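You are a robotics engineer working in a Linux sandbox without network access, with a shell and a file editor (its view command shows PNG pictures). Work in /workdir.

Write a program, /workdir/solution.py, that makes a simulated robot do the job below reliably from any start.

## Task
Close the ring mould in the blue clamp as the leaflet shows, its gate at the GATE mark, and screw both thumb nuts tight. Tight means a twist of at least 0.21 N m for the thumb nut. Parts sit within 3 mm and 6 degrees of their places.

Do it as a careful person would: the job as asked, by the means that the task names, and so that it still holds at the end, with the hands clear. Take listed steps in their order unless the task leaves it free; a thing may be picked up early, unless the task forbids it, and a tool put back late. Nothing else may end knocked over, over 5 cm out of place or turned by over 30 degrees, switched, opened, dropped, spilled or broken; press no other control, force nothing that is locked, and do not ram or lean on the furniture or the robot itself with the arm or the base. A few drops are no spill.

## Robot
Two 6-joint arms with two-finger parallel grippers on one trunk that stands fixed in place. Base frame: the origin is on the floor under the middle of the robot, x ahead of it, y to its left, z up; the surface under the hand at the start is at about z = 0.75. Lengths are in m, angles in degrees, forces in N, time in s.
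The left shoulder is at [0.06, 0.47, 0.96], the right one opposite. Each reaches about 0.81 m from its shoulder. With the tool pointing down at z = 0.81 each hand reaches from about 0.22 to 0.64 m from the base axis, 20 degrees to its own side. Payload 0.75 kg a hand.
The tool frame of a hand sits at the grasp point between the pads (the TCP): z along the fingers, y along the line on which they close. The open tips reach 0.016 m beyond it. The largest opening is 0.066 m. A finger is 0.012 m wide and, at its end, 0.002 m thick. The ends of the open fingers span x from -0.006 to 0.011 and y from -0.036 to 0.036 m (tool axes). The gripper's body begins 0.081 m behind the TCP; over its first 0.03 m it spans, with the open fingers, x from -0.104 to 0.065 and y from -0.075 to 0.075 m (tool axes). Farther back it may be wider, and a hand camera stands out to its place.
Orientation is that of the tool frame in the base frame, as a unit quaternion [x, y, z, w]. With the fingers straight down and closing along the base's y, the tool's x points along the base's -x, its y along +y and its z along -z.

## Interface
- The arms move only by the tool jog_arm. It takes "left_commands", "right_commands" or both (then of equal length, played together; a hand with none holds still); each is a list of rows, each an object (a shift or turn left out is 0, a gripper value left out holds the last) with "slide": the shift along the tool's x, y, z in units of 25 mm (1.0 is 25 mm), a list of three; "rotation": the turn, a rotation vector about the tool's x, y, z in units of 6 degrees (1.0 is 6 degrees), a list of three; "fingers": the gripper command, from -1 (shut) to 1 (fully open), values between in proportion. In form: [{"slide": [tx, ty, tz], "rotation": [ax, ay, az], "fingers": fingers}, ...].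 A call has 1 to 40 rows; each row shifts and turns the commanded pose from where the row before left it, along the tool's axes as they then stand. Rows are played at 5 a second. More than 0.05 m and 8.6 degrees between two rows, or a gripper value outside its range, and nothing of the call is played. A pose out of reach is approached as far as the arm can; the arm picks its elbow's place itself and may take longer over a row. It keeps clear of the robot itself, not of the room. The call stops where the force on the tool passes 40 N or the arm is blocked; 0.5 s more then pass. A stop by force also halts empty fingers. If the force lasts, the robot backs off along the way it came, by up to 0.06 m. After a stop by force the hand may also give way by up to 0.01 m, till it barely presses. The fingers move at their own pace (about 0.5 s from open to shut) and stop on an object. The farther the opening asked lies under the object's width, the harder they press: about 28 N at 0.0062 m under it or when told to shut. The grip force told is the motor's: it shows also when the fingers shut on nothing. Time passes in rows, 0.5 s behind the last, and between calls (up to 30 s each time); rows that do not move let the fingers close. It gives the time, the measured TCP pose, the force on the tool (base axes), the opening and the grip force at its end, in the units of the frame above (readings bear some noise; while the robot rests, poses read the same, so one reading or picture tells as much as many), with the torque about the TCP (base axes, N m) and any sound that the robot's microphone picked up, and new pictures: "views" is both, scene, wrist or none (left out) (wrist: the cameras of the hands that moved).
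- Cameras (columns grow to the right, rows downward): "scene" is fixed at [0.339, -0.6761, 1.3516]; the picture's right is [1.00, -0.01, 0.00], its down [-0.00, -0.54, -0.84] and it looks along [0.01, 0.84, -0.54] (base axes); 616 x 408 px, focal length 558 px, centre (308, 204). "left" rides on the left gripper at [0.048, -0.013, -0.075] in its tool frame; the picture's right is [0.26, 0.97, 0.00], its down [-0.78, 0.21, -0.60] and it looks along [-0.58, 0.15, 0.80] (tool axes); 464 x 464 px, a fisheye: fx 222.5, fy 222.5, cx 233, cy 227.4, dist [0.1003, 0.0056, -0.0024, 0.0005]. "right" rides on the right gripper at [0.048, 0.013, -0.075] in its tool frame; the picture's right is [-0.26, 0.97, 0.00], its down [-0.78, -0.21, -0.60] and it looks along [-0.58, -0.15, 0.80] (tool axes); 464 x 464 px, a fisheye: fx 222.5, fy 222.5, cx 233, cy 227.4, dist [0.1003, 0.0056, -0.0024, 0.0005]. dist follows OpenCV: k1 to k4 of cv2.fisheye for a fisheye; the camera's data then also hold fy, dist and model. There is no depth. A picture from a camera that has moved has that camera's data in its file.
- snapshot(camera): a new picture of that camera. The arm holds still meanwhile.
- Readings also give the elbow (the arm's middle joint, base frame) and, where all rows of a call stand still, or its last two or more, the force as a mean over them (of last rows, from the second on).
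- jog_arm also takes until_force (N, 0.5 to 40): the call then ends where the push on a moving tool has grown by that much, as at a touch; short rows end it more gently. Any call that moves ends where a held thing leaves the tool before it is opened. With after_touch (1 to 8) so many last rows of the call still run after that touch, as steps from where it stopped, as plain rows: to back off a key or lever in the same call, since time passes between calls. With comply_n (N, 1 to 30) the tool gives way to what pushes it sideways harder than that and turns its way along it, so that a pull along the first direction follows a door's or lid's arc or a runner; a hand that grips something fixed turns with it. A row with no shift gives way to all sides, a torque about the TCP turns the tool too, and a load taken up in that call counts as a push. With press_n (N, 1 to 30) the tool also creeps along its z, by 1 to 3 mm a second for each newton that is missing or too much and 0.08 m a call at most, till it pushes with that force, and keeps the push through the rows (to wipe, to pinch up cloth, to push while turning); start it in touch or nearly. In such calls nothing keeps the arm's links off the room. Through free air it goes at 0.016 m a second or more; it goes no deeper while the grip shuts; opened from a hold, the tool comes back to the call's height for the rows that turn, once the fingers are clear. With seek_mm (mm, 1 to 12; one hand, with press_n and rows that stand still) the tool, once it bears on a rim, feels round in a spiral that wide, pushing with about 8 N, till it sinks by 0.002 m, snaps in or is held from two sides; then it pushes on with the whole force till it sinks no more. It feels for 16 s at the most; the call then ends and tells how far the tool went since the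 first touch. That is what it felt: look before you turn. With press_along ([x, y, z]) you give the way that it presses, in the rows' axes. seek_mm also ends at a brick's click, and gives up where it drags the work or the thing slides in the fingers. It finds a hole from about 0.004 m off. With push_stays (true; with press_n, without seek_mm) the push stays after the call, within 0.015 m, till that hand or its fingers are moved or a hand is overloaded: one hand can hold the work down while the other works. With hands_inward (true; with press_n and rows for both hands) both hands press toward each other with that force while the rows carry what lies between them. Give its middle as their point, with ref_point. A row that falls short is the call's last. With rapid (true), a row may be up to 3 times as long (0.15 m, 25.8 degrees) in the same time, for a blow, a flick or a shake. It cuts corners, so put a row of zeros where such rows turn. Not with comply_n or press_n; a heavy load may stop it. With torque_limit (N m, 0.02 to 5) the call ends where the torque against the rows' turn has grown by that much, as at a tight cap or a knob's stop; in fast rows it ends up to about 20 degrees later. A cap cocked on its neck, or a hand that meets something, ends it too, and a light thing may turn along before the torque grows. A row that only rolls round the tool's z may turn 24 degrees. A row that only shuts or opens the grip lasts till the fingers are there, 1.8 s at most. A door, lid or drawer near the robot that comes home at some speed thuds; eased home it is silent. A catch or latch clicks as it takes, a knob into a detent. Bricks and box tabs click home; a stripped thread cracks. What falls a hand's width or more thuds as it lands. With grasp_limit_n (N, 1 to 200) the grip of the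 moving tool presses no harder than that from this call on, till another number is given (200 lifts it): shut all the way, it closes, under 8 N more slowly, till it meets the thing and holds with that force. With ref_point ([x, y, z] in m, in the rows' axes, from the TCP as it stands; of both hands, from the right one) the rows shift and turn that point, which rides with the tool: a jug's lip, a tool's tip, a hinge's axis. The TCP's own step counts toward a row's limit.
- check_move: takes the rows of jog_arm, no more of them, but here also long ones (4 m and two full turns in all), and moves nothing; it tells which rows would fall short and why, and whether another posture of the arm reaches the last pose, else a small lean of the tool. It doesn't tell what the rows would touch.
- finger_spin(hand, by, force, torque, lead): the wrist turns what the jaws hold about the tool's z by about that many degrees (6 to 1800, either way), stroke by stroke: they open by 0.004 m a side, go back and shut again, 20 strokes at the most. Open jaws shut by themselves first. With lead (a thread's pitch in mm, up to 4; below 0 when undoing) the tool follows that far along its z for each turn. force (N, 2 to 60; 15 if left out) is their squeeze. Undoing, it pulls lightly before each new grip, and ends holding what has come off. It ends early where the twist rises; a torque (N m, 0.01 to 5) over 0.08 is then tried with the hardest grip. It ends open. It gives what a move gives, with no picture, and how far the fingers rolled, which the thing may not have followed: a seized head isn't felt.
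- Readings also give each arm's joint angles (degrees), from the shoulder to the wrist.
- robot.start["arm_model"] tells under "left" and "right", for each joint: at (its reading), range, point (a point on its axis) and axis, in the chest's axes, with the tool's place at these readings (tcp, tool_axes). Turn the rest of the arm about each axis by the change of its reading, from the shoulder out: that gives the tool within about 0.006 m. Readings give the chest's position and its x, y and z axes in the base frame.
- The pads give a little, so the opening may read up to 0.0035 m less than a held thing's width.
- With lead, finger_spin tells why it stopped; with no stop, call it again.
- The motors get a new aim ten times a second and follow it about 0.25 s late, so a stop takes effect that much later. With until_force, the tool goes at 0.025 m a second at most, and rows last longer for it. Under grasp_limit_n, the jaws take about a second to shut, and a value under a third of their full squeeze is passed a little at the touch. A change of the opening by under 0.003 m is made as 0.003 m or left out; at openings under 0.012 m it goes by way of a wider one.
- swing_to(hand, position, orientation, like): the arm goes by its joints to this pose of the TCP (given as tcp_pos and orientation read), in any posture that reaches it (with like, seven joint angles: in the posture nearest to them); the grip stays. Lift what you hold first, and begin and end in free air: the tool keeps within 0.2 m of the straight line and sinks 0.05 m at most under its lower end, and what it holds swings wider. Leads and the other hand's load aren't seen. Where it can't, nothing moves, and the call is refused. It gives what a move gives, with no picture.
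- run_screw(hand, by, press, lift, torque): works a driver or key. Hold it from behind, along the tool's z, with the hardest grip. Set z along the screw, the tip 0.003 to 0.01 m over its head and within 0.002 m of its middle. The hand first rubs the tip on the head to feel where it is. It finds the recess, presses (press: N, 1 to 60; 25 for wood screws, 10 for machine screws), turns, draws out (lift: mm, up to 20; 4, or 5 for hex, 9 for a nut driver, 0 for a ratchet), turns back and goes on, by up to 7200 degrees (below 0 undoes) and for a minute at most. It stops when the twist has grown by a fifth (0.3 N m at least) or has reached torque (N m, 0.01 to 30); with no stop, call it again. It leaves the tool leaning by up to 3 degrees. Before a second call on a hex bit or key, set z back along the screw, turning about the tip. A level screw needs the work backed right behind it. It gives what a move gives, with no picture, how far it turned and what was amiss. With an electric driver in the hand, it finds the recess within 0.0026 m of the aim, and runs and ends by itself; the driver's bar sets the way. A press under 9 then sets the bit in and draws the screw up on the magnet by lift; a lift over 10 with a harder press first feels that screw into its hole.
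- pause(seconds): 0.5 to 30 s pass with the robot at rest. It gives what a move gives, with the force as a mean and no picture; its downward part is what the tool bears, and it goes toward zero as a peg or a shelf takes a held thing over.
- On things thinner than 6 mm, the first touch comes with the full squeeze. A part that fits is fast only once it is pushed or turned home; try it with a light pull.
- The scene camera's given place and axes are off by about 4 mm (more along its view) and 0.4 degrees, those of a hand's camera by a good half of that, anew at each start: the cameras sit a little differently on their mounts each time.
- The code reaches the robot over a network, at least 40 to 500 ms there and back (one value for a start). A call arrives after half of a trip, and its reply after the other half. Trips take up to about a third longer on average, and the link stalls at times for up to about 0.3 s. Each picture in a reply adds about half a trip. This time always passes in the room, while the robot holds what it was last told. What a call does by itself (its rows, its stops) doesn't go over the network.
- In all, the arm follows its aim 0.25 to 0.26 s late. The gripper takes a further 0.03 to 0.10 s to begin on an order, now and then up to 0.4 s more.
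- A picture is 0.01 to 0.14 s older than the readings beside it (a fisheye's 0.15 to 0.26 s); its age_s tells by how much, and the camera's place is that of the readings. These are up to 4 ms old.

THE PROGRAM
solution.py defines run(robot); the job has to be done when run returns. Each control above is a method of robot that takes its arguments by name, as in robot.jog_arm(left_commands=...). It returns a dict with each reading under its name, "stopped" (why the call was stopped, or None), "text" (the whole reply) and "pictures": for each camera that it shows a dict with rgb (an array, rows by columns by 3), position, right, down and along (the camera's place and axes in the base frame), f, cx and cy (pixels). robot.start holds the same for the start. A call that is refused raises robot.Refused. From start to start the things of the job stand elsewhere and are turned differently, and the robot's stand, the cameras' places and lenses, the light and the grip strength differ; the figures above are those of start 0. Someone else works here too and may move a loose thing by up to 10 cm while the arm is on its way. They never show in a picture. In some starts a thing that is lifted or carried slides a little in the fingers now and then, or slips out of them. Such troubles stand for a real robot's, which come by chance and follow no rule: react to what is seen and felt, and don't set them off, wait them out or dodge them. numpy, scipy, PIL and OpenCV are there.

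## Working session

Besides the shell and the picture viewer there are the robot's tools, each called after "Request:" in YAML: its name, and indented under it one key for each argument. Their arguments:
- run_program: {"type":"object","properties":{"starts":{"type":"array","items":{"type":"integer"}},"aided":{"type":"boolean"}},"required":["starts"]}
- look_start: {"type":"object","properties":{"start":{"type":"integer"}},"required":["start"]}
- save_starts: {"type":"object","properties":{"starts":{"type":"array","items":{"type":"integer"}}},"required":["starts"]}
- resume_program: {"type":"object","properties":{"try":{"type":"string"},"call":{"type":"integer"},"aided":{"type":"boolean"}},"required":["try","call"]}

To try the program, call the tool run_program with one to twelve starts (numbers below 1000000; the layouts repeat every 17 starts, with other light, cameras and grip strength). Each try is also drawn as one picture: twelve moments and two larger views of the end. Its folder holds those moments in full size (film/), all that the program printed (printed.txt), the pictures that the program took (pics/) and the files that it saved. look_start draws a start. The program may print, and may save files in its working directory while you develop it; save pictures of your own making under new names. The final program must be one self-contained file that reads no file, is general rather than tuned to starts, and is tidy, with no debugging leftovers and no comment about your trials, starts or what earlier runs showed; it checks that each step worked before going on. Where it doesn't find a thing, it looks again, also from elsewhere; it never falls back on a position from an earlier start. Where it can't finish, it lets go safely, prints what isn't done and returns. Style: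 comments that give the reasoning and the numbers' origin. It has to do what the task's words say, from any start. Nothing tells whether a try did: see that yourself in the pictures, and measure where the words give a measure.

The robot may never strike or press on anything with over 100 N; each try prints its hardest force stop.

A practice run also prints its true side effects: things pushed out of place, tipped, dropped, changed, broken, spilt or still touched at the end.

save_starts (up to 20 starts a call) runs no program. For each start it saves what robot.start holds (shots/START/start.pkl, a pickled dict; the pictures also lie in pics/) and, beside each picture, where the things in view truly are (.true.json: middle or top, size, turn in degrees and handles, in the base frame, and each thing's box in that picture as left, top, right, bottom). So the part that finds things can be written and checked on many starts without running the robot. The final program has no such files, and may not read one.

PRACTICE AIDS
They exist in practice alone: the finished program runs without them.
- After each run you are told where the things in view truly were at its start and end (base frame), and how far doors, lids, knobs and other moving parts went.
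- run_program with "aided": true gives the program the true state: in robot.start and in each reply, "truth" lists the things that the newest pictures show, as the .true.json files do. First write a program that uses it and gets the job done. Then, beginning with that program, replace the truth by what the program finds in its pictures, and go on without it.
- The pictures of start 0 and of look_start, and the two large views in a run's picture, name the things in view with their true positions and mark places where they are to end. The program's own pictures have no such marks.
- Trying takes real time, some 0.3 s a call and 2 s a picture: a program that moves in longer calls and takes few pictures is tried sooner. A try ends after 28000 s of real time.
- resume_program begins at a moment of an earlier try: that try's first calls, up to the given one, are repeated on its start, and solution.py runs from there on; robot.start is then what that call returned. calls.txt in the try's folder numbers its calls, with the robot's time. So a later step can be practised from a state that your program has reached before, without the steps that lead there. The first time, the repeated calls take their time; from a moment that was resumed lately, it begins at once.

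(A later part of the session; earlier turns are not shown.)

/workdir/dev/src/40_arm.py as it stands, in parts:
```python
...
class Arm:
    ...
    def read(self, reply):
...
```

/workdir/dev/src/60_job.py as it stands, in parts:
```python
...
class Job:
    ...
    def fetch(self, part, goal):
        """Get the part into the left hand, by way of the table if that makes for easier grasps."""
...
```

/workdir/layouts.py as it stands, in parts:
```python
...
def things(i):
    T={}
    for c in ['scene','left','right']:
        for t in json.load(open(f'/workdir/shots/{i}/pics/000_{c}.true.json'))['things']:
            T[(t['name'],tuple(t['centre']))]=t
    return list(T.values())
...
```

```bash
cd /workdir; cat dev/src/60_job.py
```

```text
# ---------------------------------------------------------------- the job

RESTING = (3, 3, 0.6, 0.3, 0.3, 4)  # doubt in the pose of a thing that lies flat (mm, degrees)
SEATED = (0.6, 0.6, 0.5, 0.3, 0.3, 1)  # the same, for a part that sits in the clamp
HELD = (2, 0.4, 2, 1.5, 4, 1)  # in the tool: the pads fix it sideways; along them it can slide and pivot
EASY = 4  # the cost of a move that leans the hand by about 35 degrees
# Offsets (mm, along and across the pads) to try when a part doesn't enter; its chamfer catches within 1.2 mm.
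TRIALS = (0, 0), (0, 0), (1.5, 0), (-1.5, 0), (0, 1.3), (0, -1.3), (3, 0), (-3, 0)
FREE = (10, 10, 10, 5, 5, 5)  # the same, seen by a hand that isn't calibrated
# Roll, outward lean and sideways lean (degrees) and opening (mm) for the pictures that calibrate a hand.
STATIONS = (0, -18, 0, 66), (80, 10, 15, 40), (0, 35, 0, 14), (-80, 20, -15, 66), (-140, 0, 10, 26)
FARTHEST = 0.68  # x beyond which neither arm reaches; the leaflet stands there
CLOSE, AFAR = 0.21, 0.34  # from the camera to what it looks at
TOUR = (0.4, 0.2), (0.52, -0.07), (0.53, 0.25), (0.35, -0.08)  # these pictures cover the table as far as the arms reach


class Job:
    def __init__(self, robot):
        self.robot = robot
        self.left, self.right = Arm(robot, "left"), Arm(robot, "right")
        self.parts = make_parts()
        self.everything = [p for entry in vars(self.parts).values() for p in (entry if isinstance(entry, list) else [entry])]

    def around(self, *but):
        """The things whose places are known."""
        return [part for part in self.everything if part.pose is not None and part not in but]

    # ---- moving about

    def park(self, arm):
        """Back to the arm's own side, clear of the other arm and of the table."""
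        self.travel(arm, frame([0.3, 0.75 * arm.shoulder[1], TABLE + 0.2]) @ DOWN)

    def travel(self, arm, tool):
        """Up, across over whatever stands near the way, and down to the pose."""
        other = self.right if arm is self.left else self.left
        if apart(other.tool, tool) < 0.3 and abs(other.tool[1, 3]) < 0.3:
            self.park(other)
        way = [arm.forward(q) for q in np.linspace(arm.joints, arm.joints_for(tool), 12) + arm.offset]
        span = max(0.07, arm.held.radius + 0.03 if arm.held else 0)
        top = TABLE
        for part in self.around(arm.held):
            points = carry(part.pose, np.vstack(part.clouds))
            near = cKDTree([carry(pose, TIPS)[:2] for pose in way]).query(points[:, :2])[0] < span
            top = points[near, 2].max(initial=top)
        lowest = carry(arm.grip, np.vstack(arm.held.clouds)) if arm.held else TIPS[None]
        up, down = (max(0, top + 22 * MM - carry(pose, lowest)[:, 2].min()) for pose in (arm.tool, tool))
        if up:
            arm.line(self.within_reach(arm, raised(arm.tool, up)))
        arm.swing(self.within_reach(arm, raised(tool, down)))
        if down:
            arm.line(tool)

    @staticmethod
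    def within_reach(arm, tool):
        """The pose, drawn toward the shoulder if the arm would be overstretched there."""
        inward = (arm.shoulder - tool[:3, 3]) * [1, 1, 0]
        for share in np.arange(0, 0.2, 0.005):
            if arm.joints_for(frame(share * inward) @ tool)[2] > LOWEST[2]:
                break
        return frame(share * inward) @ tool

    # ---- calibrating

    def calibrate(self, arm, anchor):
        """Find the camera's true mount from the fingers, then the joints' offsets from views of `anchor`."""
        shots = []
        for *angles, opening in STATIONS:
            self.travel(arm, viewpoint(arm, carry(anchor.pose, anchor.height * Z), 0.22, *angles))
            arm.fingers(opening * MM)
            shots.append((arm.look(), arm.joints))
        sights = [(View(view.picture, np.eye(4), arm.mount, view.opening), finger_edges(view.opening)) for view, _ in shots]
        fingers = fit(sights, np.eye(4), arm.mount, (3, 3, 6, 0.3, 0.3, 0.3), (), (20, 12, 8, 5, 3, 2, 2))
        if fingers.match < 0.5:
            raise Trouble(f"the {arm.side} camera doesn't show its fingers where they should be")
        arm.mount = inv(fingers.pose) @ arm.mount
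        sightings = {}
        for second, (number, (view, joints)) in itertools.product((False, True), enumerate(shots)):
            # The second round starts from the first one's result, and so can't slip onto a wrong edge.
            view.tool = arm.forward(joints + arm.offset)
            view.set_mount(arm.mount)
            pose = anchor.pose if second else search(view, anchor, TABLE, anchor.pose[:2, 3], 0.06, yaw_of(anchor.pose))[0][1]
            found = best_fit(view, anchor, [pose], FREE, ())
            if found.match > 0.6 and found.share > 0.5:
                spread = inv(found.information + np.eye(6)) + np.diag(np.repeat([0.15 * MM, 0.05 * DEG], 3) ** 2)
                sightings[number] = joints, inv(view.tool) @ found.pose, inv(np.linalg.cholesky(spread))
                misfit = self.solve_offsets(arm, anchor, sightings.values())
        if len(sightings) < 4 or misfit > 2:
            raise Trouble(f"the {arm.side} hand's views of the {anchor.name} don't agree")
        arm.calibrated = True
        arm.read(arm.reply)

    @staticmethod
    def solve_offsets(arm, anchor, sightings):
        """The offsets that make all sightings show one flat pose; gives their misfit in standard deviations."""
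        def misfits(values):
            pose = frame([*values[6:8], TABLE], Z * values[8])
            gaps = [(weight, inv(pose) @ arm.forward(joints + values[:6]) @ seen) for joints, seen, weight in sightings]
            # The arm's joints are off by about a degree, the wrist's by several.
            prior = values[:6] / (np.array([0.3, 1, 1, 4, 4, 4]) * DEG)
            return np.concatenate([weight @ np.r_[gap[:3, 3], rotvec(gap)] for weight, gap in gaps] + [prior])

        solution = least_squares(misfits, np.r_[arm.offset, anchor.pose[:2, 3], yaw_of(anchor.pose)], loss="soft_l1")
        arm.offset, anchor.pose = solution.x[:6], frame([*solution.x[6:8], TABLE], Z * solution.x[8])
        return np.sqrt(np.mean(solution.fun ** 2))

    def tie_arms(self, part):
        """Turn both arms' frames about their waists until they agree on where the part is."""
        arms, seen = (self.left, self.right), []
        for arm in arms:
            self.travel(arm, viewpoint(arm, part.pose[:3, 3], CLOSE))
            if not self.confirm(arm.look(), part, 0.05):
                raise Trouble(f"the {arm.side} hand doesn't see the {part.name}")
            seen.append(part.pose)

        def turns(angles):
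            return [frame(arm.shoulder) @ turn(Z, angle) @ frame(-arm.shoulder) for arm, angle in zip(arms, angles)]

        angles = least_squares(lambda angles: np.subtract(*(turns(angles) @ np.array(seen)))[:2, 3], [0, 0]).x
        if abs(angles).max() > 5 * DEG:
            raise Trouble(f"the two hands don't agree on the {part.name}")
        for arm, angle in zip(arms, angles):
            arm.offset[0] += angle
            arm.read(arm.reply)
        self.parts.clamp.pose = turns(angles)[0] @ self.parts.clamp.pose
        part.pose = turns(angles)[0] @ seen[0]

    # ---- looking at things

    def survey(self):
        parts = self.parts
        self.park(self.right)
        for arm, anchor in (self.left, parts.clamp), (self.right, parts.board):
            self.find([anchor], arms=[self.left])
            self.calibrate(arm, anchor)
        self.tie_arms(parts.board)
        self.find([parts.core, *parts.nuts, *parts.spacers, *parts.pins, parts.plate], parts.board.pose)
        self.find([parts.pink, parts.yellow])

    def find(self, missing, near=None, arms=None):
        """Look for things: about the pose `near`, then all over the table, then again from other sides.

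        What is made out from afar or in part is only believed after a close look.
        """
        for part in missing:
            part.pose = None
        places = ([] if near is None else [(near[:2, 3], CLOSE)]) + [(xy, AFAR) for xy in TOUR]
        looks = [(*place, roll, True) for roll in (0, 60, -60) for place in places]
        while missing and looks:
            centre, distance, roll, planned = looks.pop(0)
            target = np.r_[centre, TABLE + 0.02]
            arm = min(arms or (self.left, self.right), key=lambda arm: norm(arm.shoulder - target))
            self.travel(arm, viewpoint(arm, target, distance, roll))
            view = arm.look()
            for part in missing:
                seen = self.spot(view, part, centre, 0.7 * distance, RESTING if arm.calibrated else FREE)
                if seen and seen.sure:
                    part.pose, part.floor, part.base = seen.pose, seen.floor, seen.base
                elif seen and planned:
                    looks.insert(0, (seen.pose[:2, 3], CLOSE, roll, False))
            missing = [part for part in missing if part.pose is None]
        if missing:
            raise Trouble("not found: " + ", ".join(part.name for part in missing))

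    def spot(self, view, part, centre, radius, doubt):
        """The best sighting of a part within `radius` of `centre` in a picture, or None."""
        return max(self.sightings(view, part, centre, radius, doubt), key=lambda seen: seen.likeness * seen.score, default=None)

    def sightings(self, view, part, centre, radius, doubt):
        for floor in {round(floor, 3) for base in [None] + self.around() for floor in self.floors(part, base)}:
            for likeness, guess in search(view, part, floor, centre, radius, count=6 if part.round else 3):
                base = self.under(part, guess)
                if (likeness < 0.45 or guess[0, 3] > FARTHEST or self.explained(view, carry(guess, part.height * Z))
                        or all(abs(floor - allowed) > 2 * MM for allowed in self.floors(part, base))):
                    continue
                seen = best_fit(view, part, [guess], doubt, self.around())
                seen.floor, seen.base, seen.likeness = floor, base, likeness
                seen.pose, marked = read_mark(view, part, seen.pose)
                # Look-alikes of the small parts (lettering, holes, drawings) have a likeness of up to 0.65.
                seen.sure = (marked and likeness > (0.66 if part.round else 0.55) and seen.share > 0.7
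                             and norm((view.eye - seen.pose)[:3, 3]) < 1.3 * CLOSE)
                if seen.match > 0.6 and seen.score > 0.45:
                    yield seen

    def explained(self, view, point):
        """Whether a known round thing (a stud, a peg, a twin) is in the line of sight to this point."""
        return any(solid.hides(carry(inv(other.pose), view.eye[:3, 3]), carry(inv(other.pose), point[None]), -3 * MM)[0]
                   for other in self.around() for solid in other.solids if isinstance(solid, Rod))

    def under(self, part, pose):
        """The highest known thing at this place, None for the table."""
        there = [other for other in self.around(part) if other.solids[0].outside(carry(inv(other.pose), pose[:3, 3])) < 0]
        return max(there, key=lambda other: other.floor + other.height, default=None)

    def floors(self, part, base):
        """The heights at which a part that is looked for can stand on `base`."""
        if base is None:
            return [TABLE, TABLE + self.parts.rest.height] if part is self.parts.plate else [TABLE]
        if base is self.parts.board and part in self.parts.pins:
            return [TABLE + 6 * MM]  # in its holes
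        return [base.floor + base.height] if not base.round and part.radius < base.radius else []

    def confirm(self, view, part, radius=0.018, doubt=RESTING):
        """Look for a resting part where it is believed to be, and correct its pose."""
        flat = level(part.pose)
        flat[2, 3] = part.floor
        guesses = [flat]
        if radius:
            guesses.append(search(view, part, part.floor, flat[:2, 3], radius, yaw_of(flat), 1)[0][1])
        best = best_fit(view, part, guesses, doubt, self.around())
        if best.match > 0.6 and best.score > 0.4 and best.share > 0.25:
            self.shift(part, best.pose)
            return True
        return False

    def shift(self, part, pose):
        """Give a part a new pose, and take along what rests on it."""
        for other in self.around():
            if other.base is part:
                self.shift(other, pose @ inv(part.pose) @ other.pose)
        part.pose = pose

    def feel_grip(self, arm, view):
        """Measure how the held part sits in the fingers."""
        part = arm.held
        # The halves are of rubber and get narrower in the grip.
        squash = np.diag([min(1, (arm.opening + PAD_GIVE) / part.width) if part.turns == 1 else 1, 1, 1, 1])
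        found = best_fit(view, part, [part.pose @ squash], HELD, self.around(), arm.tool @ frame(TIPS))
        pose = found.pose @ inv(squash)
        # A pin is so small and mirrors so much that only a plain slide is believed.
        if found.match > 0.6 and (part not in self.parts.pins or apart(pose, part.pose) > 1.5 * MM):
            arm.grip, part.pose = inv(arm.tool) @ pose, pose

    def free_places(self, part):
        """Poses on the bare table between the arms that have room for the part, the handiest first."""
        self.travel(self.left, viewpoint(self.left, np.array([0.33, 0.04, TABLE]), AFAR))
        view = self.left.look()
        cell = 4 * MM
        grid = np.dstack(np.meshgrid(np.arange(0.15, 0.55, cell), np.arange(-0.2, 0.3, cell), TABLE))
        pixels = view.project(grid)
        light, *tints = np.moveaxis(sample(cv2.GaussianBlur(view.tones, (0, 0), 1), pixels), 2, 0)
        bare = (sample(view.free, pixels, cv2.INTER_NEAREST) > 0) & (light > 0.5) & (np.hypot(*tints) < 0.1 * light)
        for other in self.around(part):
            bare &= other.solids[0].outside(carry(inv(other.pose), grid)) > 0
        taken = cKDTree(grid[~bare])
        places = [frame([x, y, TABLE], Z * yaw) for x in np.arange(0.26, 0.46, 0.015) for y in np.arange(-0.1, 0.2, 0.015)
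                  for yaw in ([0] if part.round else np.arange(0, 360 / part.turns, 15) * DEG)]
        rim = np.unique(part.clouds[0] * [1, 1, 0], axis=0)
        places = [pose for pose in places if taken.query(carry(pose, rim))[0].min() > 16 * MM]
        return sorted(places, key=lambda pose: max(norm(arm.shoulder - pose[:3, 3]) for arm in (self.left, self.right)))

    # ---- taking and putting

    def take(self, plan, part):
        arm = plan.arm
        part.pose = plan.source
        hold = inv(part.pose) @ plan.tool
        self.travel(arm, raised(plan.tool, 0.05))
        arm.fingers(part.width + ROOM_TO_GRASP)
        for height, radius in (part.height + 6 * MM, 0.018), (3 * MM, 0.006):
            if not self.confirm(arm.look(), part, radius):
                raise Trouble(f"the {part.name} isn't where it was seen")
            tool = level(part.pose) @ hold
            arm.settle(raised(tool, height), across=1 * MM, height=2.5 * MM)
        arm.settle(tool, across=0.6 * MM, height=0.8 * MM)
        arm.relax()
        arm.fingers(0)
        if abs(arm.opening + PAD_GIVE - part.width) > 3 * MM:
            raise Trouble(f"the fingers didn't close on the {part.name}")
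        arm.held, arm.grip, part.base = part, squeezed(inv(arm.tool) @ part.pose, part), None
        arm.line(raised(arm.tool, 0.025), step=4 * MM)

    def sink(self, arm, tool, force):
        """Go straight down to the pose, pushing with up to `force` where it sticks; gives the height left."""
        push = 0
        while True:
            left = arm.tool[2, 3] - tool[2, 3]
            arm.line(raised(tool, max(left - 3 * MM, -3 * MM)), force=-push * Z)
            gain = left - (arm.tool[2, 3] - tool[2, 3])
            if gain < 0.7 * MM and push >= force:
                return left - gain
            push = push + 2 if gain < 0.7 * MM else max(push - 2, 0) if gain > 2.5 * MM else push

    def put(self, arm, base, seat, entry):
        """Lower the held part to the pose `seat` on `base`; it may first touch at `entry` above that."""
        part = arm.held
        cost, _, pose = best_way_to_put(arm, part, inv(arm.grip), [base.pose @ seat], self.around(part))
        if cost == np.inf:
            raise Trouble(f"the {part.name} can't be put in as it is held")
        seat = inv(base.pose) @ pose
        self.travel(arm, raised(pose @ inv(arm.grip), entry + 0.022))
        self.aim_at(arm, base, seat, entry + 0.01, 1.2 * MM)
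        for ahead, aside in TRIALS:
            self.aim_at(arm, base, frame(inv(base.pose)[:3, :3] @ level(arm.tool)[:3, :2] @ [ahead * MM, aside * MM]) @ seat,
                        entry + 2.5 * MM, 0.4 * MM)
            left = self.sink(arm, base.pose @ seat @ inv(arm.grip), 4)
            if left < entry / 2:
                return left
            arm.line(raised(arm.tool, entry + 6 * MM - left))
        raise Trouble(f"the {part.name} doesn't go in")

    def aim_at(self, arm, base, seat, height, across):
        """Measure the held part and its seat in one picture, and bring it over that."""
        view = arm.look()
        self.feel_grip(arm, view)
        if not self.confirm(view, self.parts.clamp):
            raise Trouble("the clamp isn't where it was seen")
        if base is not self.parts.clamp:
            self.confirm(view, base, 0, SEATED)
        arm.settle(raised(base.pose @ seat @ inv(arm.grip), height), arm.grip[:3, 3], across)

    def let_go(self, arm):
        part = arm.held
        arm.relax()
        arm.held, part.floor = None, part.pose[2, 3]
        arm.fingers(part.width + ROOM_TO_RELEASE)
        arm.line(raised(arm.tool, part.height + 0.015), step=4 * MM)

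    def set_down(self, arm, places):
        """Stand the held part on the table, at the easiest of these places."""
        part = arm.held
        cost, tool, pose = best_way_to_put(arm, part, inv(arm.grip), places, self.around(part))
        if cost == np.inf:
            raise Trouble(f"there is no room to set the {part.name} down")
        self.travel(arm, raised(tool, 0.025))
        self.feel_grip(arm, arm.look())
        tool = pose @ inv(arm.grip)
        arm.settle(raised(tool, 6 * MM), arm.grip[:3, 3], 2 * MM, 2 * MM)
        self.sink(arm, tool, 2)
        self.let_go(arm)
        part.floor = TABLE

    def fetch(self, part, goal):
        """Get the part into the left hand, by way of the table if that makes for easier grasps."""
        obstacles, upright = self.around(part), part in self.parts.nuts
        def last_leg(source):
            return plan_move(self.left, part, source, [goal], obstacles, upright)

        direct = last_leg(part.pose)
        if direct.cost > EASY:
            cost, first = direct.cost - 2, None
            places = self.free_places(part)
            for place in places[:8] + places[8:120:8]:
                second = last_leg(place)
                for arm in (self.right, self.left) if second.cost < cost else ():
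                    plan = plan_move(arm, part, part.pose, [place], obstacles)
                    if max(plan.cost, second.cost) < cost:
                        cost, first = max(plan.cost, second.cost), plan
            if first:
                self.take(first, part)
                self.set_down(first.arm, [first.goal])
                direct = last_leg(part.pose)
        if direct.cost == np.inf:
            raise Trouble(f"there is no way to take the {part.name} to its place")
        self.take(direct, part)


def squeezed(grip, part):
    """The pose of a part in the tool once the pads have centred it and set it square."""
    axis = np.cross(grip[:3, 2], np.cross(Y, grip[:3, 2])) if part.round else grip[:3, abs(grip[1, :2]).argmax()]
    square = frame(rotation=np.cross(axis * np.sign(axis[1]), Y))
    grip = frame(TIPS) @ square @ frame(-TIPS) @ grip
    grip[1, 3] = 0
    return grip
```

```bash
cd /workdir; cat dev/hook.py dev/exp.py dev/evalplan.py dev/re.sh dev/rp.py dev/build.sh; cat layouts.py | head -30; ls runs | tail -8
```

```text
# ================= DEV HOOK
import pickle, time, traceback, sys
np.set_printoptions(precision=2, suppress=True, linewidth=200)
LOGF = open("dev.log", "w")
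def say(*a):
    print(f"[{REC.n}]", *a, file=LOGF, flush=True)
class REC:
    n = 0; log = []
class Recorder:
    def __init__(s, robot):
        s.robot = robot; s.start = robot.start; s.Refused = robot.Refused
    def __getattr__(s, name):
        def call(**k):
            r = getattr(s.robot, name)(**k); REC.n += 1
            slim = dict(r)
            if r.get("pictures"):
                slim["pictures"] = {c: dict(p, rgb=cv2.imencode(".png", p["rgb"])[1]) for c, p in r["pictures"].items()}
            REC.log.append((name, k, slim))
            if r["stopped"] or "out of reach" in r["text"]: say("STOP", name, r["stopped"], "reach" in r["text"])
            return r
        return call
def true_pose(t):
    return frame(t["centre"][:2] + [t["foot_top_z"][0]], Z * t["yaw"] * DEG)
NAMES = {"clamp": "mould clamp", "pink half": "pink mould half", "yellow half": "yellow mould half"}
def truths(reply, part):
    return [t for t in reply.get("truth") or [] if t["name"] == NAMES.get(part.name, part.name)]
def p6(T):
    return np.r_[T[:3, 3] / MM, rotvec(T) / DEG]
def trace(cls, name, show):
    f = getattr(cls, name)
    def g(*a, **k):
        r = f(*a, **k); say(name, *show(r, *a, **k)); return r
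    setattr(cls, name, g)
_best = best_fit
FITS = []
def best_fit(view, part, guesses, *a):
    r = _best(view, part, guesses, *a)
    say("  fit", part.name, f"share {r.share:.2f} match {r.match:.2f} score {r.score:.2f}", p6(inv(guesses[0]) @ r.pose))
    FITS.append((REC.n, part.name, view.eye, r.pose, r.match))
    return r
def _err(arm, tool):
    return np.r_[(tool - arm.tool)[:3, 3] / MM, rotvec(tool @ inv(arm.tool)) / DEG]
trace(Arm, "line", lambda r, arm, tool, step=0, force=None: (arm.side[0], "err", _err(arm, tool), "F", force, "bias", arm.bias / DEG))
trace(Arm, "settle", lambda r, arm, tool, point=TIPS, **k: (r, (carry(tool, point) - carry(arm.tool, point)) / MM))
trace(Arm, "fingers", lambda r, arm, o: (f"{o/MM:.1f} -> {arm.opening/MM:.1f}",))
trace(Job, "sink", lambda r, *a: (f"left {r/MM:.2f}",))
trace(Job, "calibrate", lambda r, job, arm, anchor: (arm.side, arm.offset / DEG, p6(anchor.pose), arm.mount[:3, 3] / MM))
_so = Job.solve_offsets
def _so2(arm, anchor, s):
    r = _so(arm, anchor, s); say("solve", len(s), f"{r:.2f}", arm.offset / DEG); return r
Job.solve_offsets = staticmethod(_so2)
LOOKS = []
_look = Arm.look
def _look2(arm):
    v = _look(arm); LOOKS.append((REC.n, arm.side, v.tool, arm.mount, v.opening, arm.calibrated, arm.held and arm.held.name, arm.grip)); return v
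Arm.look = _look2
def dev_run(robot, body):
    rec = Recorder(robot); t0 = time.process_time()
    try:
        body(rec)
    except Exception:
        say(traceback.format_exc()); print(traceback.format_exc()[-200:])
    finally:
        pickle.dump((robot.start, REC.log, FITS), open("rec.pkl", "wb")); pickle.dump((getattr(REC, "base", 0), LOOKS), open("looks.pkl", "wb")); say("cpu", time.process_time() - t0)
trace(Job, "spot", lambda r, job, view, part, *a: (part.name, *((r.sure, f"like {r.likeness:.2f} share {r.share:.2f} match {r.match:.2f} score {r.score:.2f}", p6(r.pose)) if r else ("-",))))
def report(job, reply, only=None):
    for part in job.around():
        ts = truths(reply, part)
        if ts and only in (None, part):
            t = min(ts, key=lambda t: norm(np.array(t["centre"][:2]) - part.pose[:2, 3]))
            d = p6(inv(true_pose(t)) @ part.pose); d[:3] = (part.pose - true_pose(t))[:3, 3] / MM
            if part.round: d[5] = 0
            elif part.turns == 2: d[5] = (d[5] + 90) % 180 - 90
            say("vs truth", part.name, d, t["centre"], t["tilt"])
ARMKEYS = "offset calibrated bias grip aim mount shoulder links".split()
def checkpoint(job, tag):
    idx = lambda p: None if p is None else job.everything.index(p)
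    st = dict(n=REC.n, start=job.robot.start, arms=[dict({k: getattr(a, k) for k in ARMKEYS}, held=idx(a.held)) for a in (job.left, job.right)],
              parts=[(p.pose, p.floor, idx(p.base)) for p in job.everything])
    pickle.dump(st, open(f"ck_{tag}.pkl", "wb")); say("checkpoint", tag)
def restore(robot, path):
    st = pickle.load(open(path, "rb")); now = robot.start; robot.start = st["start"]; job = Job(robot); REC.n = REC.base = st["n"]
    at = lambda i: None if i is None else job.everything[i]
    for p, (pose, floor, base) in zip(job.everything, st["parts"]): p.pose, p.floor, p.base = pose, floor, at(base)
    for a, d in zip((job.left, job.right), st["arms"]):
        a.__dict__.update(d); a.held = at(d["held"]); a.read(now)
    return job
def step(job, part, base, seat, entry):
    L = job.left
    say("=====", part.name)
    for _ in range(2):
        plan = plan_move(L, part, [part.pose], [base.pose @ seat], job.around(part))
        say("plan", plan.cost, L.joints_for(plan.tool) / DEG)
        try:
            job.take(plan, part); break
        except Trouble as e:
            say("TROUBLE", e); job.find([part], part.pose)
    left = job.put(L, base, seat, entry * MM)
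    say("rel", p6(inv(base.pose) @ part.pose))
    L.look()
    job.let_go(L); part.base = base; v = L.look(); job.confirm(v, part)
    report(job, L.reply, part); report(job, L.reply, base)
def body(robot):
    job = Job(robot); P = job.parts; L, R = job.left, job.right
    job.survey()
    job.park(R); job.park(L)
    report(job, robot.snapshot(camera="scene"))
    checkpoint(job, "survey")
    step(job, P.pink, P.clamp, frame(14 * MM * Z), 8)
    checkpoint(job, "pink")
    P.pins.sort(key=lambda p: -p.pose[1, 3])
    for pin, hole in zip(P.pins, PIN_HOLES):
        step(job, pin, P.pink, frame(np.r_[hole, 6] * MM), 10)
    checkpoint(job, "pins")
    step(job, P.core, P.pink, frame(np.r_[CORE_HOLE, 6] * MM), 10)
    checkpoint(job, "core")
    step(job, P.yellow, P.pink, frame(16 * MM * Z), 10)
    checkpoint(job, "yellow")
def run(robot):
    dev_run(robot, body)
"""planner over all layouts, with true poses"""
import sys,time;sys.path.insert(0,'/workdir/dev');sys.path.insert(0,'/workdir')
from rp import *
from layouts import things
from multiprocessing import Pool
def one(i):
    os.chdir('/tmp/rp');g=source('hook.py');g['say']=lambda *a:None;globals().update({k:g[k] for k in'frame MM Z DEG TABLE carry inv norm plan_move'.split()})
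    class R:pass
    R.start=pickle.load(open(f'/workdir/shots/{i}/start.pkl','rb'));job=g['Job'](R);P=job.parts;used=[];t0=time.time()
    for p in job.everything:
        for t in g['truths']({'truth':things(i)},p):
            if t not in used:used.append(t);p.pose=g['true_pose'](t);p.floor=p.pose[2,3];break
    P.rest.pose=None
    L=job.left;c=P.clamp;studs=carry(c.pose,[[x*MM,0,0] for x in(-55,55)]);far=norm((studs-L.shoulder)[:,:2],axis=1).max();out=[f'{i:2d} far {far:.3f}']
    if far>.57:
        d=(L.shoulder-c.pose[:3,3])*[1,1,0];c.pose=frame(d/norm(d)*(far-.57))@c.pose
    def places(part):
        ps=[frame([x,y,TABLE],Z*yaw) for x in np.arange(0.26,0.46,0.015) for y in np.arange(-0.1,0.2,0.015) for yaw in([0] if part.round else np.arange(0,360/part.turns,15)*DEG)]
        rim=np.unique(part.clouds[0]*[1,1,0],axis=0)
        ps=[q for q in ps if carry(q,rim)[:,0].min()>.255 and all(o.solids[0].outside(carry(inv(o.pose)@q,rim)).min()>.016 for o in job.around(part))]
        return sorted(ps,key=lambda pose:max(norm(arm.shoulder-pose[:3,3]) for arm in(job.left,job.right)))
    job.free_places=places
    def take(plan,part):
        lean=np.degrees(np.arccos(-plan.tool[2,2]));out.append(f'{plan.arm.side[0]}{plan.cost:.1f}/{lean:.0f}');part.pose=plan.goal
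    job.take=take;job.set_down=lambda *a:None
    for part,seat in[(P.pink,(0,0,14)),(P.pins[0],(-14,-25,20)),(P.pins[1],(14,-25,20)),(P.core,(0,12,20)),(P.yellow,(0,0,30)),(P.plate,(0,0,46)),(P.spacers[0],(55,0,54)),(P.spacers[1],(-55,0,54)),(P.nuts[0],(55,0,64)),(P.nuts[1],(-55,0,64))]:
        out.append('|');goal=c.pose@frame(np.array(seat)*MM)
        try:job.fetch(part,goal)
        except g['Trouble'] as e:out.append('FAIL')
        part.pose=goal
    return ' '.join(out)+f'  {time.time()-t0:.0f}s'
if __name__=='__main__':
    with Pool(2) as pool:
        for r in pool.imap(one,[int(a) for a in sys.argv[1:]] or range(17)):print(r,flush=True)
#!/bin/bash
# replay a run offline with current sources; log in /tmp/rp/dev.log
cd /workdir; python3 -c "
import sys;sys.path.insert(0,'/workdir/dev')
from rp import *
replay('$1',keep=lambda *a:False)"
"""offline helpers: load the current sources, replay a recorded run, draw fits"""
import sys,glob,pickle,os,cv2,numpy as np
sys.path.insert(0,'/workdir/dev')
from mont import mont
np.set_printoptions(precision=2,suppress=True,linewidth=200)
def source(*extra):
    g={'__name__':'sol'}
    for f in sorted(glob.glob('/workdir/dev/src/*.py'))+['/workdir/dev/'+e for e in extra]:
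        exec(compile(open(f).read(),f,'exec'),g)
    return g
def rundir(n):
    return sorted(glob.glob(f'/workdir/runs/{n}*'))[0] if n else max(glob.glob('/workdir/runs/*'),key=os.path.getmtime)
def fat(r):
    r=dict(r)
    if r.get('pictures'): r['pictures']={c:dict(p,rgb=cv2.imdecode(p['rgb'],1)) for c,p in r['pictures'].items()}
    return r
class End(BaseException): pass
class Replay:
    class Refused(Exception): pass
    def __init__(s,n,upto=10**9):
        s.start,s.log,s.fits=pickle.load(open(rundir(n)+'/rec.pkl','rb'));s.i=0;s.upto=upto
    def __getattr__(s,name):
        def call(**k):
            if s.i>=min(len(s.log),s.upto): raise End()
            nm,kk,r=s.log[s.i];s.i+=1
            if nm!=name or set(k)!=set(kk): print('diverged at',s.i,name,list(k),'vs',nm,list(kk));raise End()
            return fat(r)
        return call
def draw(g,view,part,pose,others=(),z=3,half=None,gamma=0.8,im=None):
    o=g['outline'](view,part,pose,others)
    im=cv2.resize((255*(view.picture['rgb'][:,:,::-1]/255)**gamma).astype(np.uint8),None,fx=z,fy=z,interpolation=cv2.INTER_CUBIC)
    if len(o.pixels):
        d,c=g['find_edges'](view,o,2,part.hue);d=np.where(c>.05,abs(d),9).min(1);c=(d<9)*1.
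        for u,dd,cc,sh in zip(o.pixels,d,c,o.sharp):
            cv2.circle(im,tuple(int(v) for v in (u+.5)*z),1,(255,0,255) if cc<.06 else (255,128,0) if not sh else (0,255,0) if abs(dd)<.7 else (0,0,255),-1)
    if half:
        c=(view.project(g['carry'](pose,[0,0,getattr(part,'height',0)/2]))*z).astype(int);c=np.clip(c,half,464*z-half)
        im=im[c[1]-half:c[1]+half,c[0]-half:c[0]+half].copy()
    return im
def replay(n,upto=10**9,extra=('hook.py','exp.py'),keep=lambda n,name:True,z=3,half=None):
    """re-run the program on the recorded replies; gives (globals, [(call,name,image)])"""
    os.makedirs('/tmp/rp',exist_ok=True);os.chdir('/tmp/rp');g=source(*extra);R=Replay(n,upto);out=[];f=g['best_fit']
    def fit(v,p,guesses,doubt,others,*a):
        r=f(v,p,guesses,doubt,others,*a)
        if keep(R.i,p.name):
            im=draw(g,v,p,r.pose,others,z,half);cv2.putText(im,f'{R.i} {p.name} {r.match:.2f}',(3,14),0,.5,(0,255,255),1);out.append((R.i,p.name,im))
        return r
    g['best_fit']=fit
    try: g['run'](R)
    except End: pass
    os.chdir('/workdir');return g,out
def show(out,cols=3,scale=1): cv2.imwrite('/workdir/pics/m.png',mont([o[-1] if isinstance(o,tuple) else o for o in out],cols,scale))
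#!/bin/bash
# build.sh [extra files]: solution.py = src/* + extras
cd /workdir; cat dev/src/*.py > solution.py; for f in "$@"; do cat dev/$f >> solution.py; done; python3 -m py_compile solution.py && rm -rf __pycache__
import json, numpy as np
def things(i):
    T={}
    for c in ['scene','left','right']:
        for t in json.load(open(f'/workdir/shots/{i}/pics/000_{c}.true.json'))['things']:
            T[(t['name'],tuple(t['centre']))]=t
    return list(T.values())
if __name__=='__main__':
    L=np.array([0.06,0.47]);R=np.array([0.06,-0.47])
    for i in range(17):
        out=[]
        for t in things(i):
            c=np.array(t['centre'][:2]); a=np.radians(t['yaw']); u=np.array([np.cos(a),np.sin(a)])
            f=lambda c:f"{np.linalg.norm(c-L):.2f}/{np.linalg.norm(c-R):.2f}"
            n=t['name']
            if n=='mould clamp': out.append((0,f"clamp {f(c)} studs {f(c+.053*u)} {f(c-.053*u)}"))
            elif n.startswith('pink'): out.append((1,'pink '+f(c)))
            elif n.startswith('yellow'): out.append((2,'yel '+f(c)))
            elif n.startswith('locat'): out.append((3,'pin '+f(c)))
            elif n.startswith('brass'): out.append((4,'core '+f(c)))
            elif n.startswith('pressure'): out.append((5,'plate '+f(c)))
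            elif n.startswith('spacer'): out.append((6,'sp '+f(c)))
            elif n.startswith('thumb'): out.append((7,'nut '+f(c)))
        print(i,' | '.join(o for _,o in sorted(out)))
018_start101
018_start105
018_start110
018_start113
018_start117
018_start128
019_start3
020_start3
```

View /workdir/start0/pics/000_scene.png

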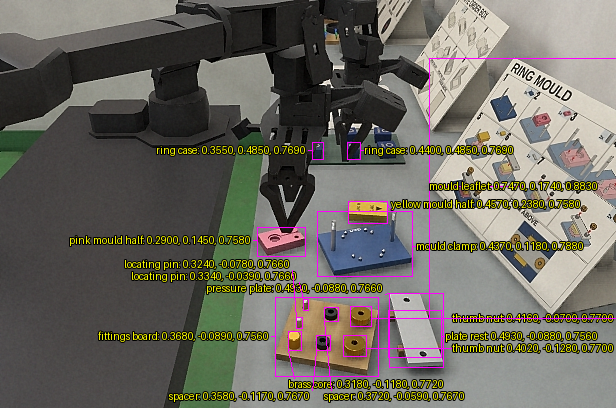

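```bash
cd /workdir; python3 layouts.py | cut -c1-260; timeout 500 python3 dev/evalplan.py 10 2>&1 | tail -20
```

```text
0 clamp 0.52/0.70 studs 0.49/0.66 0.55/0.74 | pink 0.40/0.66 | yel 0.46/0.81 | pin 0.58/0.51 | pin 0.61/0.47 | core 0.64/0.44 | plate 0.71/0.58 | sp 0.61/0.52 | sp 0.66/0.46 | nut 0.65/0.54 | nut 0.69/0.48
1 clamp 0.56/0.63 studs 0.57/0.68 0.55/0.58 | pink 0.41/0.74 | yel 0.44/0.61 | pin 0.62/0.45 | pin 0.65/0.41 | core 0.69/0.38 | plate 0.77/0.58 | sp 0.65/0.46 | sp 0.70/0.41 | nut 0.68/0.48 | nut 0.72/0.43
2 clamp 0.50/0.79 studs 0.49/0.74 0.52/0.84 | pink 0.43/0.92 | yel 0.48/0.60 | pin 0.56/0.56 | pin 0.60/0.52 | core 0.63/0.49 | plate 0.68/0.66 | sp 0.60/0.57 | sp 0.65/0.52 | nut 0.63/0.59 | nut 0.67/0.55
3 clamp 0.52/0.76 studs 0.56/0.72 0.49/0.80 | pink 0.36/0.86 | yel 0.40/0.72 | pin 0.56/0.50 | pin 0.60/0.47 | core 0.64/0.44 | plate 0.69/0.60 | sp 0.58/0.52 | sp 0.64/0.48 | nut 0.60/0.55 | nut 0.65/0.51
4 clamp 0.57/0.67 studs 0.59/0.61 0.56/0.72 | pink 0.44/0.78 | yel 0.44/0.62 | pin 0.58/0.44 | pin 0.61/0.40 | core 0.65/0.36 | plate 0.75/0.55 | sp 0.61/0.44 | sp 0.66/0.39 | nut 0.64/0.46 | nut 0.69/0.41
5 clamp 0.53/0.70 studs 0.58/0.70 0.48/0.70 | pink 0.29/0.79 | yel 0.40/0.84 | pin 0.63/0.40 | pin 0.67/0.37 | core 0.71/0.34 | plate 0.72/0.51 | sp 0.65/0.42 | sp 0.71/0.37 | nut 0.67/0.45 | nut 0.72/0.41
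6 clamp 0.46/0.78 studs 0.40/0.80 0.51/0.77 | pink 0.29/0.90 | yel 0.47/0.96 | pin 0.50/0.58 | pin 0.53/0.54 | core 0.56/0.50 | plate 0.70/0.62 | sp 0.54/0.58 | sp 0.58/0.52 | nut 0.58/0.59 | nut 0.62/0.53
7 clamp 0.51/0.71 studs 0.55/0.73 0.46/0.70 | pink 0.44/0.94 | yel 0.64/0.77 | pin 0.58/0.55 | pin 0.61/0.51 | core 0.65/0.49 | plate 0.72/0.66 | sp 0.61/0.56 | sp 0.66/0.52 | nut 0.63/0.59 | nut 0.68/0.55
8 clamp 0.55/0.62 studs 0.60/0.58 0.52/0.66 | pink 0.35/0.74 | yel 0.49/0.79 | pin 0.65/0.42 | pin 0.69/0.41 | core 0.73/0.40 | plate 0.78/0.57 | sp 0.66/0.46 | sp 0.72/0.44 | nut 0.66/0.50 | nut 0.72/0.48
9 clamp 0.62/0.70 studs 0.59/0.66 0.66/0.74 | pink 0.51/0.56 | yel 0.41/0.72 | pin 0.68/0.46 | pin 0.72/0.45 | core 0.76/0.44 | plate 0.83/0.60 | sp 0.69/0.50 | sp 0.75/0.49 | nut 0.70/0.54 | nut 0.76/0.53
10 clamp 0.54/0.69 studs 0.57/0.64 0.52/0.75 | pink 0.45/0.83 | yel 0.66/0.81 | pin 0.68/0.55 | core 0.74/0.49 | plate 0.79/0.69 | sp 0.72/0.57 | sp 0.76/0.52 | nut 0.75/0.60 | nut 0.79/0.56
11 clamp 0.57/0.79 studs 0.52/0.81 0.61/0.78 | pink 0.42/0.69 | yel 0.36/0.90 | pin 0.53/0.55 | pin 0.57/0.52 | core 0.61/0.49 | plate 0.73/0.66 | sp 0.57/0.57 | sp 0.62/0.52 | nut 0.59/0.60 | nut 0.64/0.55
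12 clamp 0.61/0.69 studs 0.62/0.74 0.61/0.64 | pink 0.53/0.83 | yel 0.41/0.80 | pin 0.65/0.48 | pin 0.68/0.45 | core 0.72/0.42 | plate 0.78/0.59 | sp 0.68/0.50 | sp 0.73/0.45 | nut 0.71/0.53 | nut 0.76/0.49
13 clamp 0.53/0.83 studs 0.49/0.79 0.57/0.87 | pink 0.41/0.73 | yel 0.51/0.96 | pin 0.53/0.61 | pin 0.55/0.57 | core 0.57/0.53 | plate 0.64/0.72 | sp 0.57/0.61 | sp 0.60/0.55 | nut 0.61/0.62 | nut 0.63/0.56
14 clamp 0.54/0.76 studs 0.49/0.75 0.59/0.77 | pink 0.39/0.69 | yel 0.49/0.90 | pin 0.53/0.53 | pin 0.56/0.50 | core 0.60/0.48 | plate 0.68/0.65 | sp 0.55/0.55 | sp 0.61/0.51 | nut 0.57/0.59 | nut 0.62/0.54
15 clamp 0.47/0.69 studs 0.43/0.74 0.51/0.65 | pink 0.36/0.69 | yel 0.48/0.87 | pin 0.58/0.48 | pin 0.62/0.47 | core 0.66/0.45 | plate 0.65/0.68 | sp 0.58/0.52 | sp 0.64/0.49 | nut 0.58/0.56 | nut 0.64/0.54
16 clamp 0.54/0.70 studs 0.59/0.68 0.49/0.72 | pink 0.46/0.58 | yel 0.41/0.81 | pin 0.59/0.49 | pin 0.63/0.46 | core 0.67/0.44 | plate 0.71/0.60 | sp 0.62/0.52 | sp 0.67/0.48 | nut 0.63/0.55 | nut 0.69/0.51
    rated = [(cost + strain(arm, tool, rise), tool, extra) for cost, tool, extra in choices]
                                                                                    ^^^^^^^
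  File "/workdir/dev/src/50_plan.py", line 80, in ways_to_take
    for (skew, roll), likeness in itertools.product(skews, likenesses(part, pose)):
                                                           ~~~~~~~~~~^^^^^^^^^^^^
  File "/workdir/dev/src/50_plan.py", line 52, in likenesses
    return [pose @ turn(Z, 2 * np.pi * k / part.turns) for k in range(part.turns)]
            ~~~~~^~~~~~~~~~~~~~~~~~~~~~~~~~~~~~~~~~~~~
ValueError: matmul: Input operand 0 does not have enough dimensions (has 0, gufunc core with signature (n?,k),(k,m?)->(n?,m?) requires 1)
"""

The above exception was the direct cause of the following exception:

Traceback (most recent call last):
  File "/workdir/dev/evalplan.py", line 34, in <module>
    for r in pool.imap(one,[int(a) for a in sys.argv[1:]] or range(17)):print(r,flush=True)
             ~~~~~~~~~^^^^^^^^^^^^^^^^^^^^^^^^^^^^^^^^^^^^^^^^^^^^^^^^^
ValueError: matmul: Input operand 0 does not have enough dimensions (has 0, gufunc core with signature (n?,k),(k,m?)->(n?,m?) requires 1)
```

```bash
cd /workdir; python3 - <<'E'
s=open('dev/evalplan.py').read()
s=s.replace("        try:job.fetch(part,goal)","        try:part.pose is None or job.fetch(part,goal)")
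open('dev/evalplan.py','w').write(s)
E
timeout 570 python3 dev/evalplan.py 10 11 12 13 14 15 16 2>&1 | tail -20
```

```text
10 far 0.570 | l1.8/20 | l3.0/30 | | r0.0/0 l0.8/0 | l2.3/30 | FAIL | r1.3/0 l1.4/10 | r1.2/0 l1.2/0 | r0.4/10 l0.3/0 | r0.1/0 l0.1/0  33s
11 far 0.616 | l1.5/20 | l0.9/0 | l1.0/0 | l1.1/10 | l0.8/0 | l5.2/40 | l1.2/0 | l2.0/10 | l1.3/0 | r0.2/0 l0.3/0  12s
12 far 0.618 | l0.4/0 l1.8/20 | l2.1/20 | l3.1/30 | r0.0/0 l0.7/0 | l0.8/0 | r1.2/10 l2.0/10 | l3.5/30 | r1.2/0 l1.2/0 | r0.1/0 l0.3/0 | r0.1/0 l0.1/0  23s
13 far 0.570 | l2.0/20 | l0.9/0 | l0.9/0 | l0.9/0 | l0.9/0 | l3.3/30 | l1.2/0 | l1.4/10 | l0.5/10 l0.1/0 | r0.1/0 l0.3/0  6s
14 far 0.593 | l1.5/20 | l0.9/0 | l0.9/0 | l1.0/10 | l0.9/0 | l4.4/30 | l1.2/0 | l1.6/10 | l0.2/0 | r0.4/10 l0.3/0  14s
15 far 0.512 | l1.6/20 | l1.1/10 | l1.6/10 | l2.3/20 | l0.9/0 | r3.3/30 l2.0/10 | l1.4/10 | l2.2/20 | l0.7/0 | r0.1/0 l0.1/0  8s
16 far 0.591 | l1.6/20 | l1.1/10 | l1.7/20 | l2.8/30 | l0.8/0 | r1.3/10 l1.9/10 | l2.0/10 | l3.3/30 | r0.1/0 l0.3/0 | r0.1/0 l0.1/0  8s
```

```bash
cd /workdir; python3 - <<'E'
from layouts import *
for i in range(17):
    T=things(i)
    p=[t for t in T if t['name']=='pressure plate'][0]
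    c=np.array(p['centre'][:2]);a=np.radians(p['yaw'])
    o=[]
    for S in ([0.06,0.47],[0.06,-0.47]):
        d=c-S;ang=(np.degrees(np.arctan2(d[1],d[0])-a)+90)%180-90
        o.append(f'{np.linalg.norm(d):.3f} ang {ang:5.0f}')
    lf=[t for t in T if 'leaflet' in t['name']]
    print(i,p['centre'],p['yaw'],o,lf[0]['centre'] if lf else None, lf[0]['yaw'] if lf else None)
print([t for t in things(10) if 'leaflet' in t['name'] or 'rest' in t['name']])
E
```

```text
0 [0.493, -0.088, 0.766] -87.0 ['0.706 ang    35', '0.577 ang   -52'] [0.747, 0.174, 0.883] -75.0
1 [0.533, -0.133, 0.766] -96.0 ['0.766 ang    44', '0.581 ang   -49'] None None
2 [0.538, -0.012, 0.766] -78.0 ['0.679 ang    33', '0.662 ang   -58'] [0.715, 0.076, 0.883] -86.0
3 [0.504, -0.061, 0.766] -121.0 ['0.692 ang    71', '0.604 ang   -16'] [0.729, 0.097, 0.883] -83.0
4 [0.502, -0.137, 0.766] -67.0 ['0.751 ang    13', '0.553 ang   -76'] [0.701, 0.14, 0.883] -91.0
5 [0.451, -0.138, 0.766] -88.0 ['0.723 ang    31', '0.513 ang   -52'] [0.703, 0.11, 0.883] -83.0
6 [0.524, -0.06, 0.766] -96.0 ['0.704 ang    47', '0.619 ang   -43'] None None
7 [0.561, -0.047, 0.766] -61.0 ['0.720 ang    15', '0.656 ang   -79'] None None
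8 [0.529, -0.152, 0.766] -112.0 ['0.779 ang    59', '0.567 ang   -34'] [0.746, 0.106, 0.883] -85.0
9 [0.581, -0.175, 0.766] -81.0 ['0.829 ang    30', '0.599 ang   -69'] None None
10 [0.627, -0.076, 0.766] -78.0 ['0.787 ang    34', '0.690 ang   -67'] None None
11 [0.573, -0.049, 0.766] -57.0 ['0.730 ang    12', '0.664 ang   -84'] [0.788, 0.226, 0.883] -101.0
12 [0.544, -0.139, 0.766] -95.0 ['0.778 ang    43', '0.586 ang   -51'] None None
13 [0.547, 0.054, 0.766] -91.0 ['0.640 ang    50', '0.715 ang   -42'] None None
14 [0.526, -0.02, 0.766] -86.0 ['0.676 ang    40', '0.648 ang   -50'] [0.748, 0.166, 0.883] -102.0
15 [0.53, 0.024, 0.766] -110.0 ['0.648 ang    67', '0.682 ang   -24'] [0.709, 0.238, 0.883] -85.0
16 [0.516, -0.074, 0.766] -109.0 ['0.710 ang    59', '0.604 ang   -30'] [0.734, 0.106, 0.883] -90.0
[{'name': 'plate rest', 'centre': [0.627, -0.076, 0.756], 'size': [0.082, 0.06, 0.012], 'yaw': -78.0, 'tilt': 0, 'foot_top_z': [0.75, 0.762], 'box': [316, 237, 325, 245]}]
```

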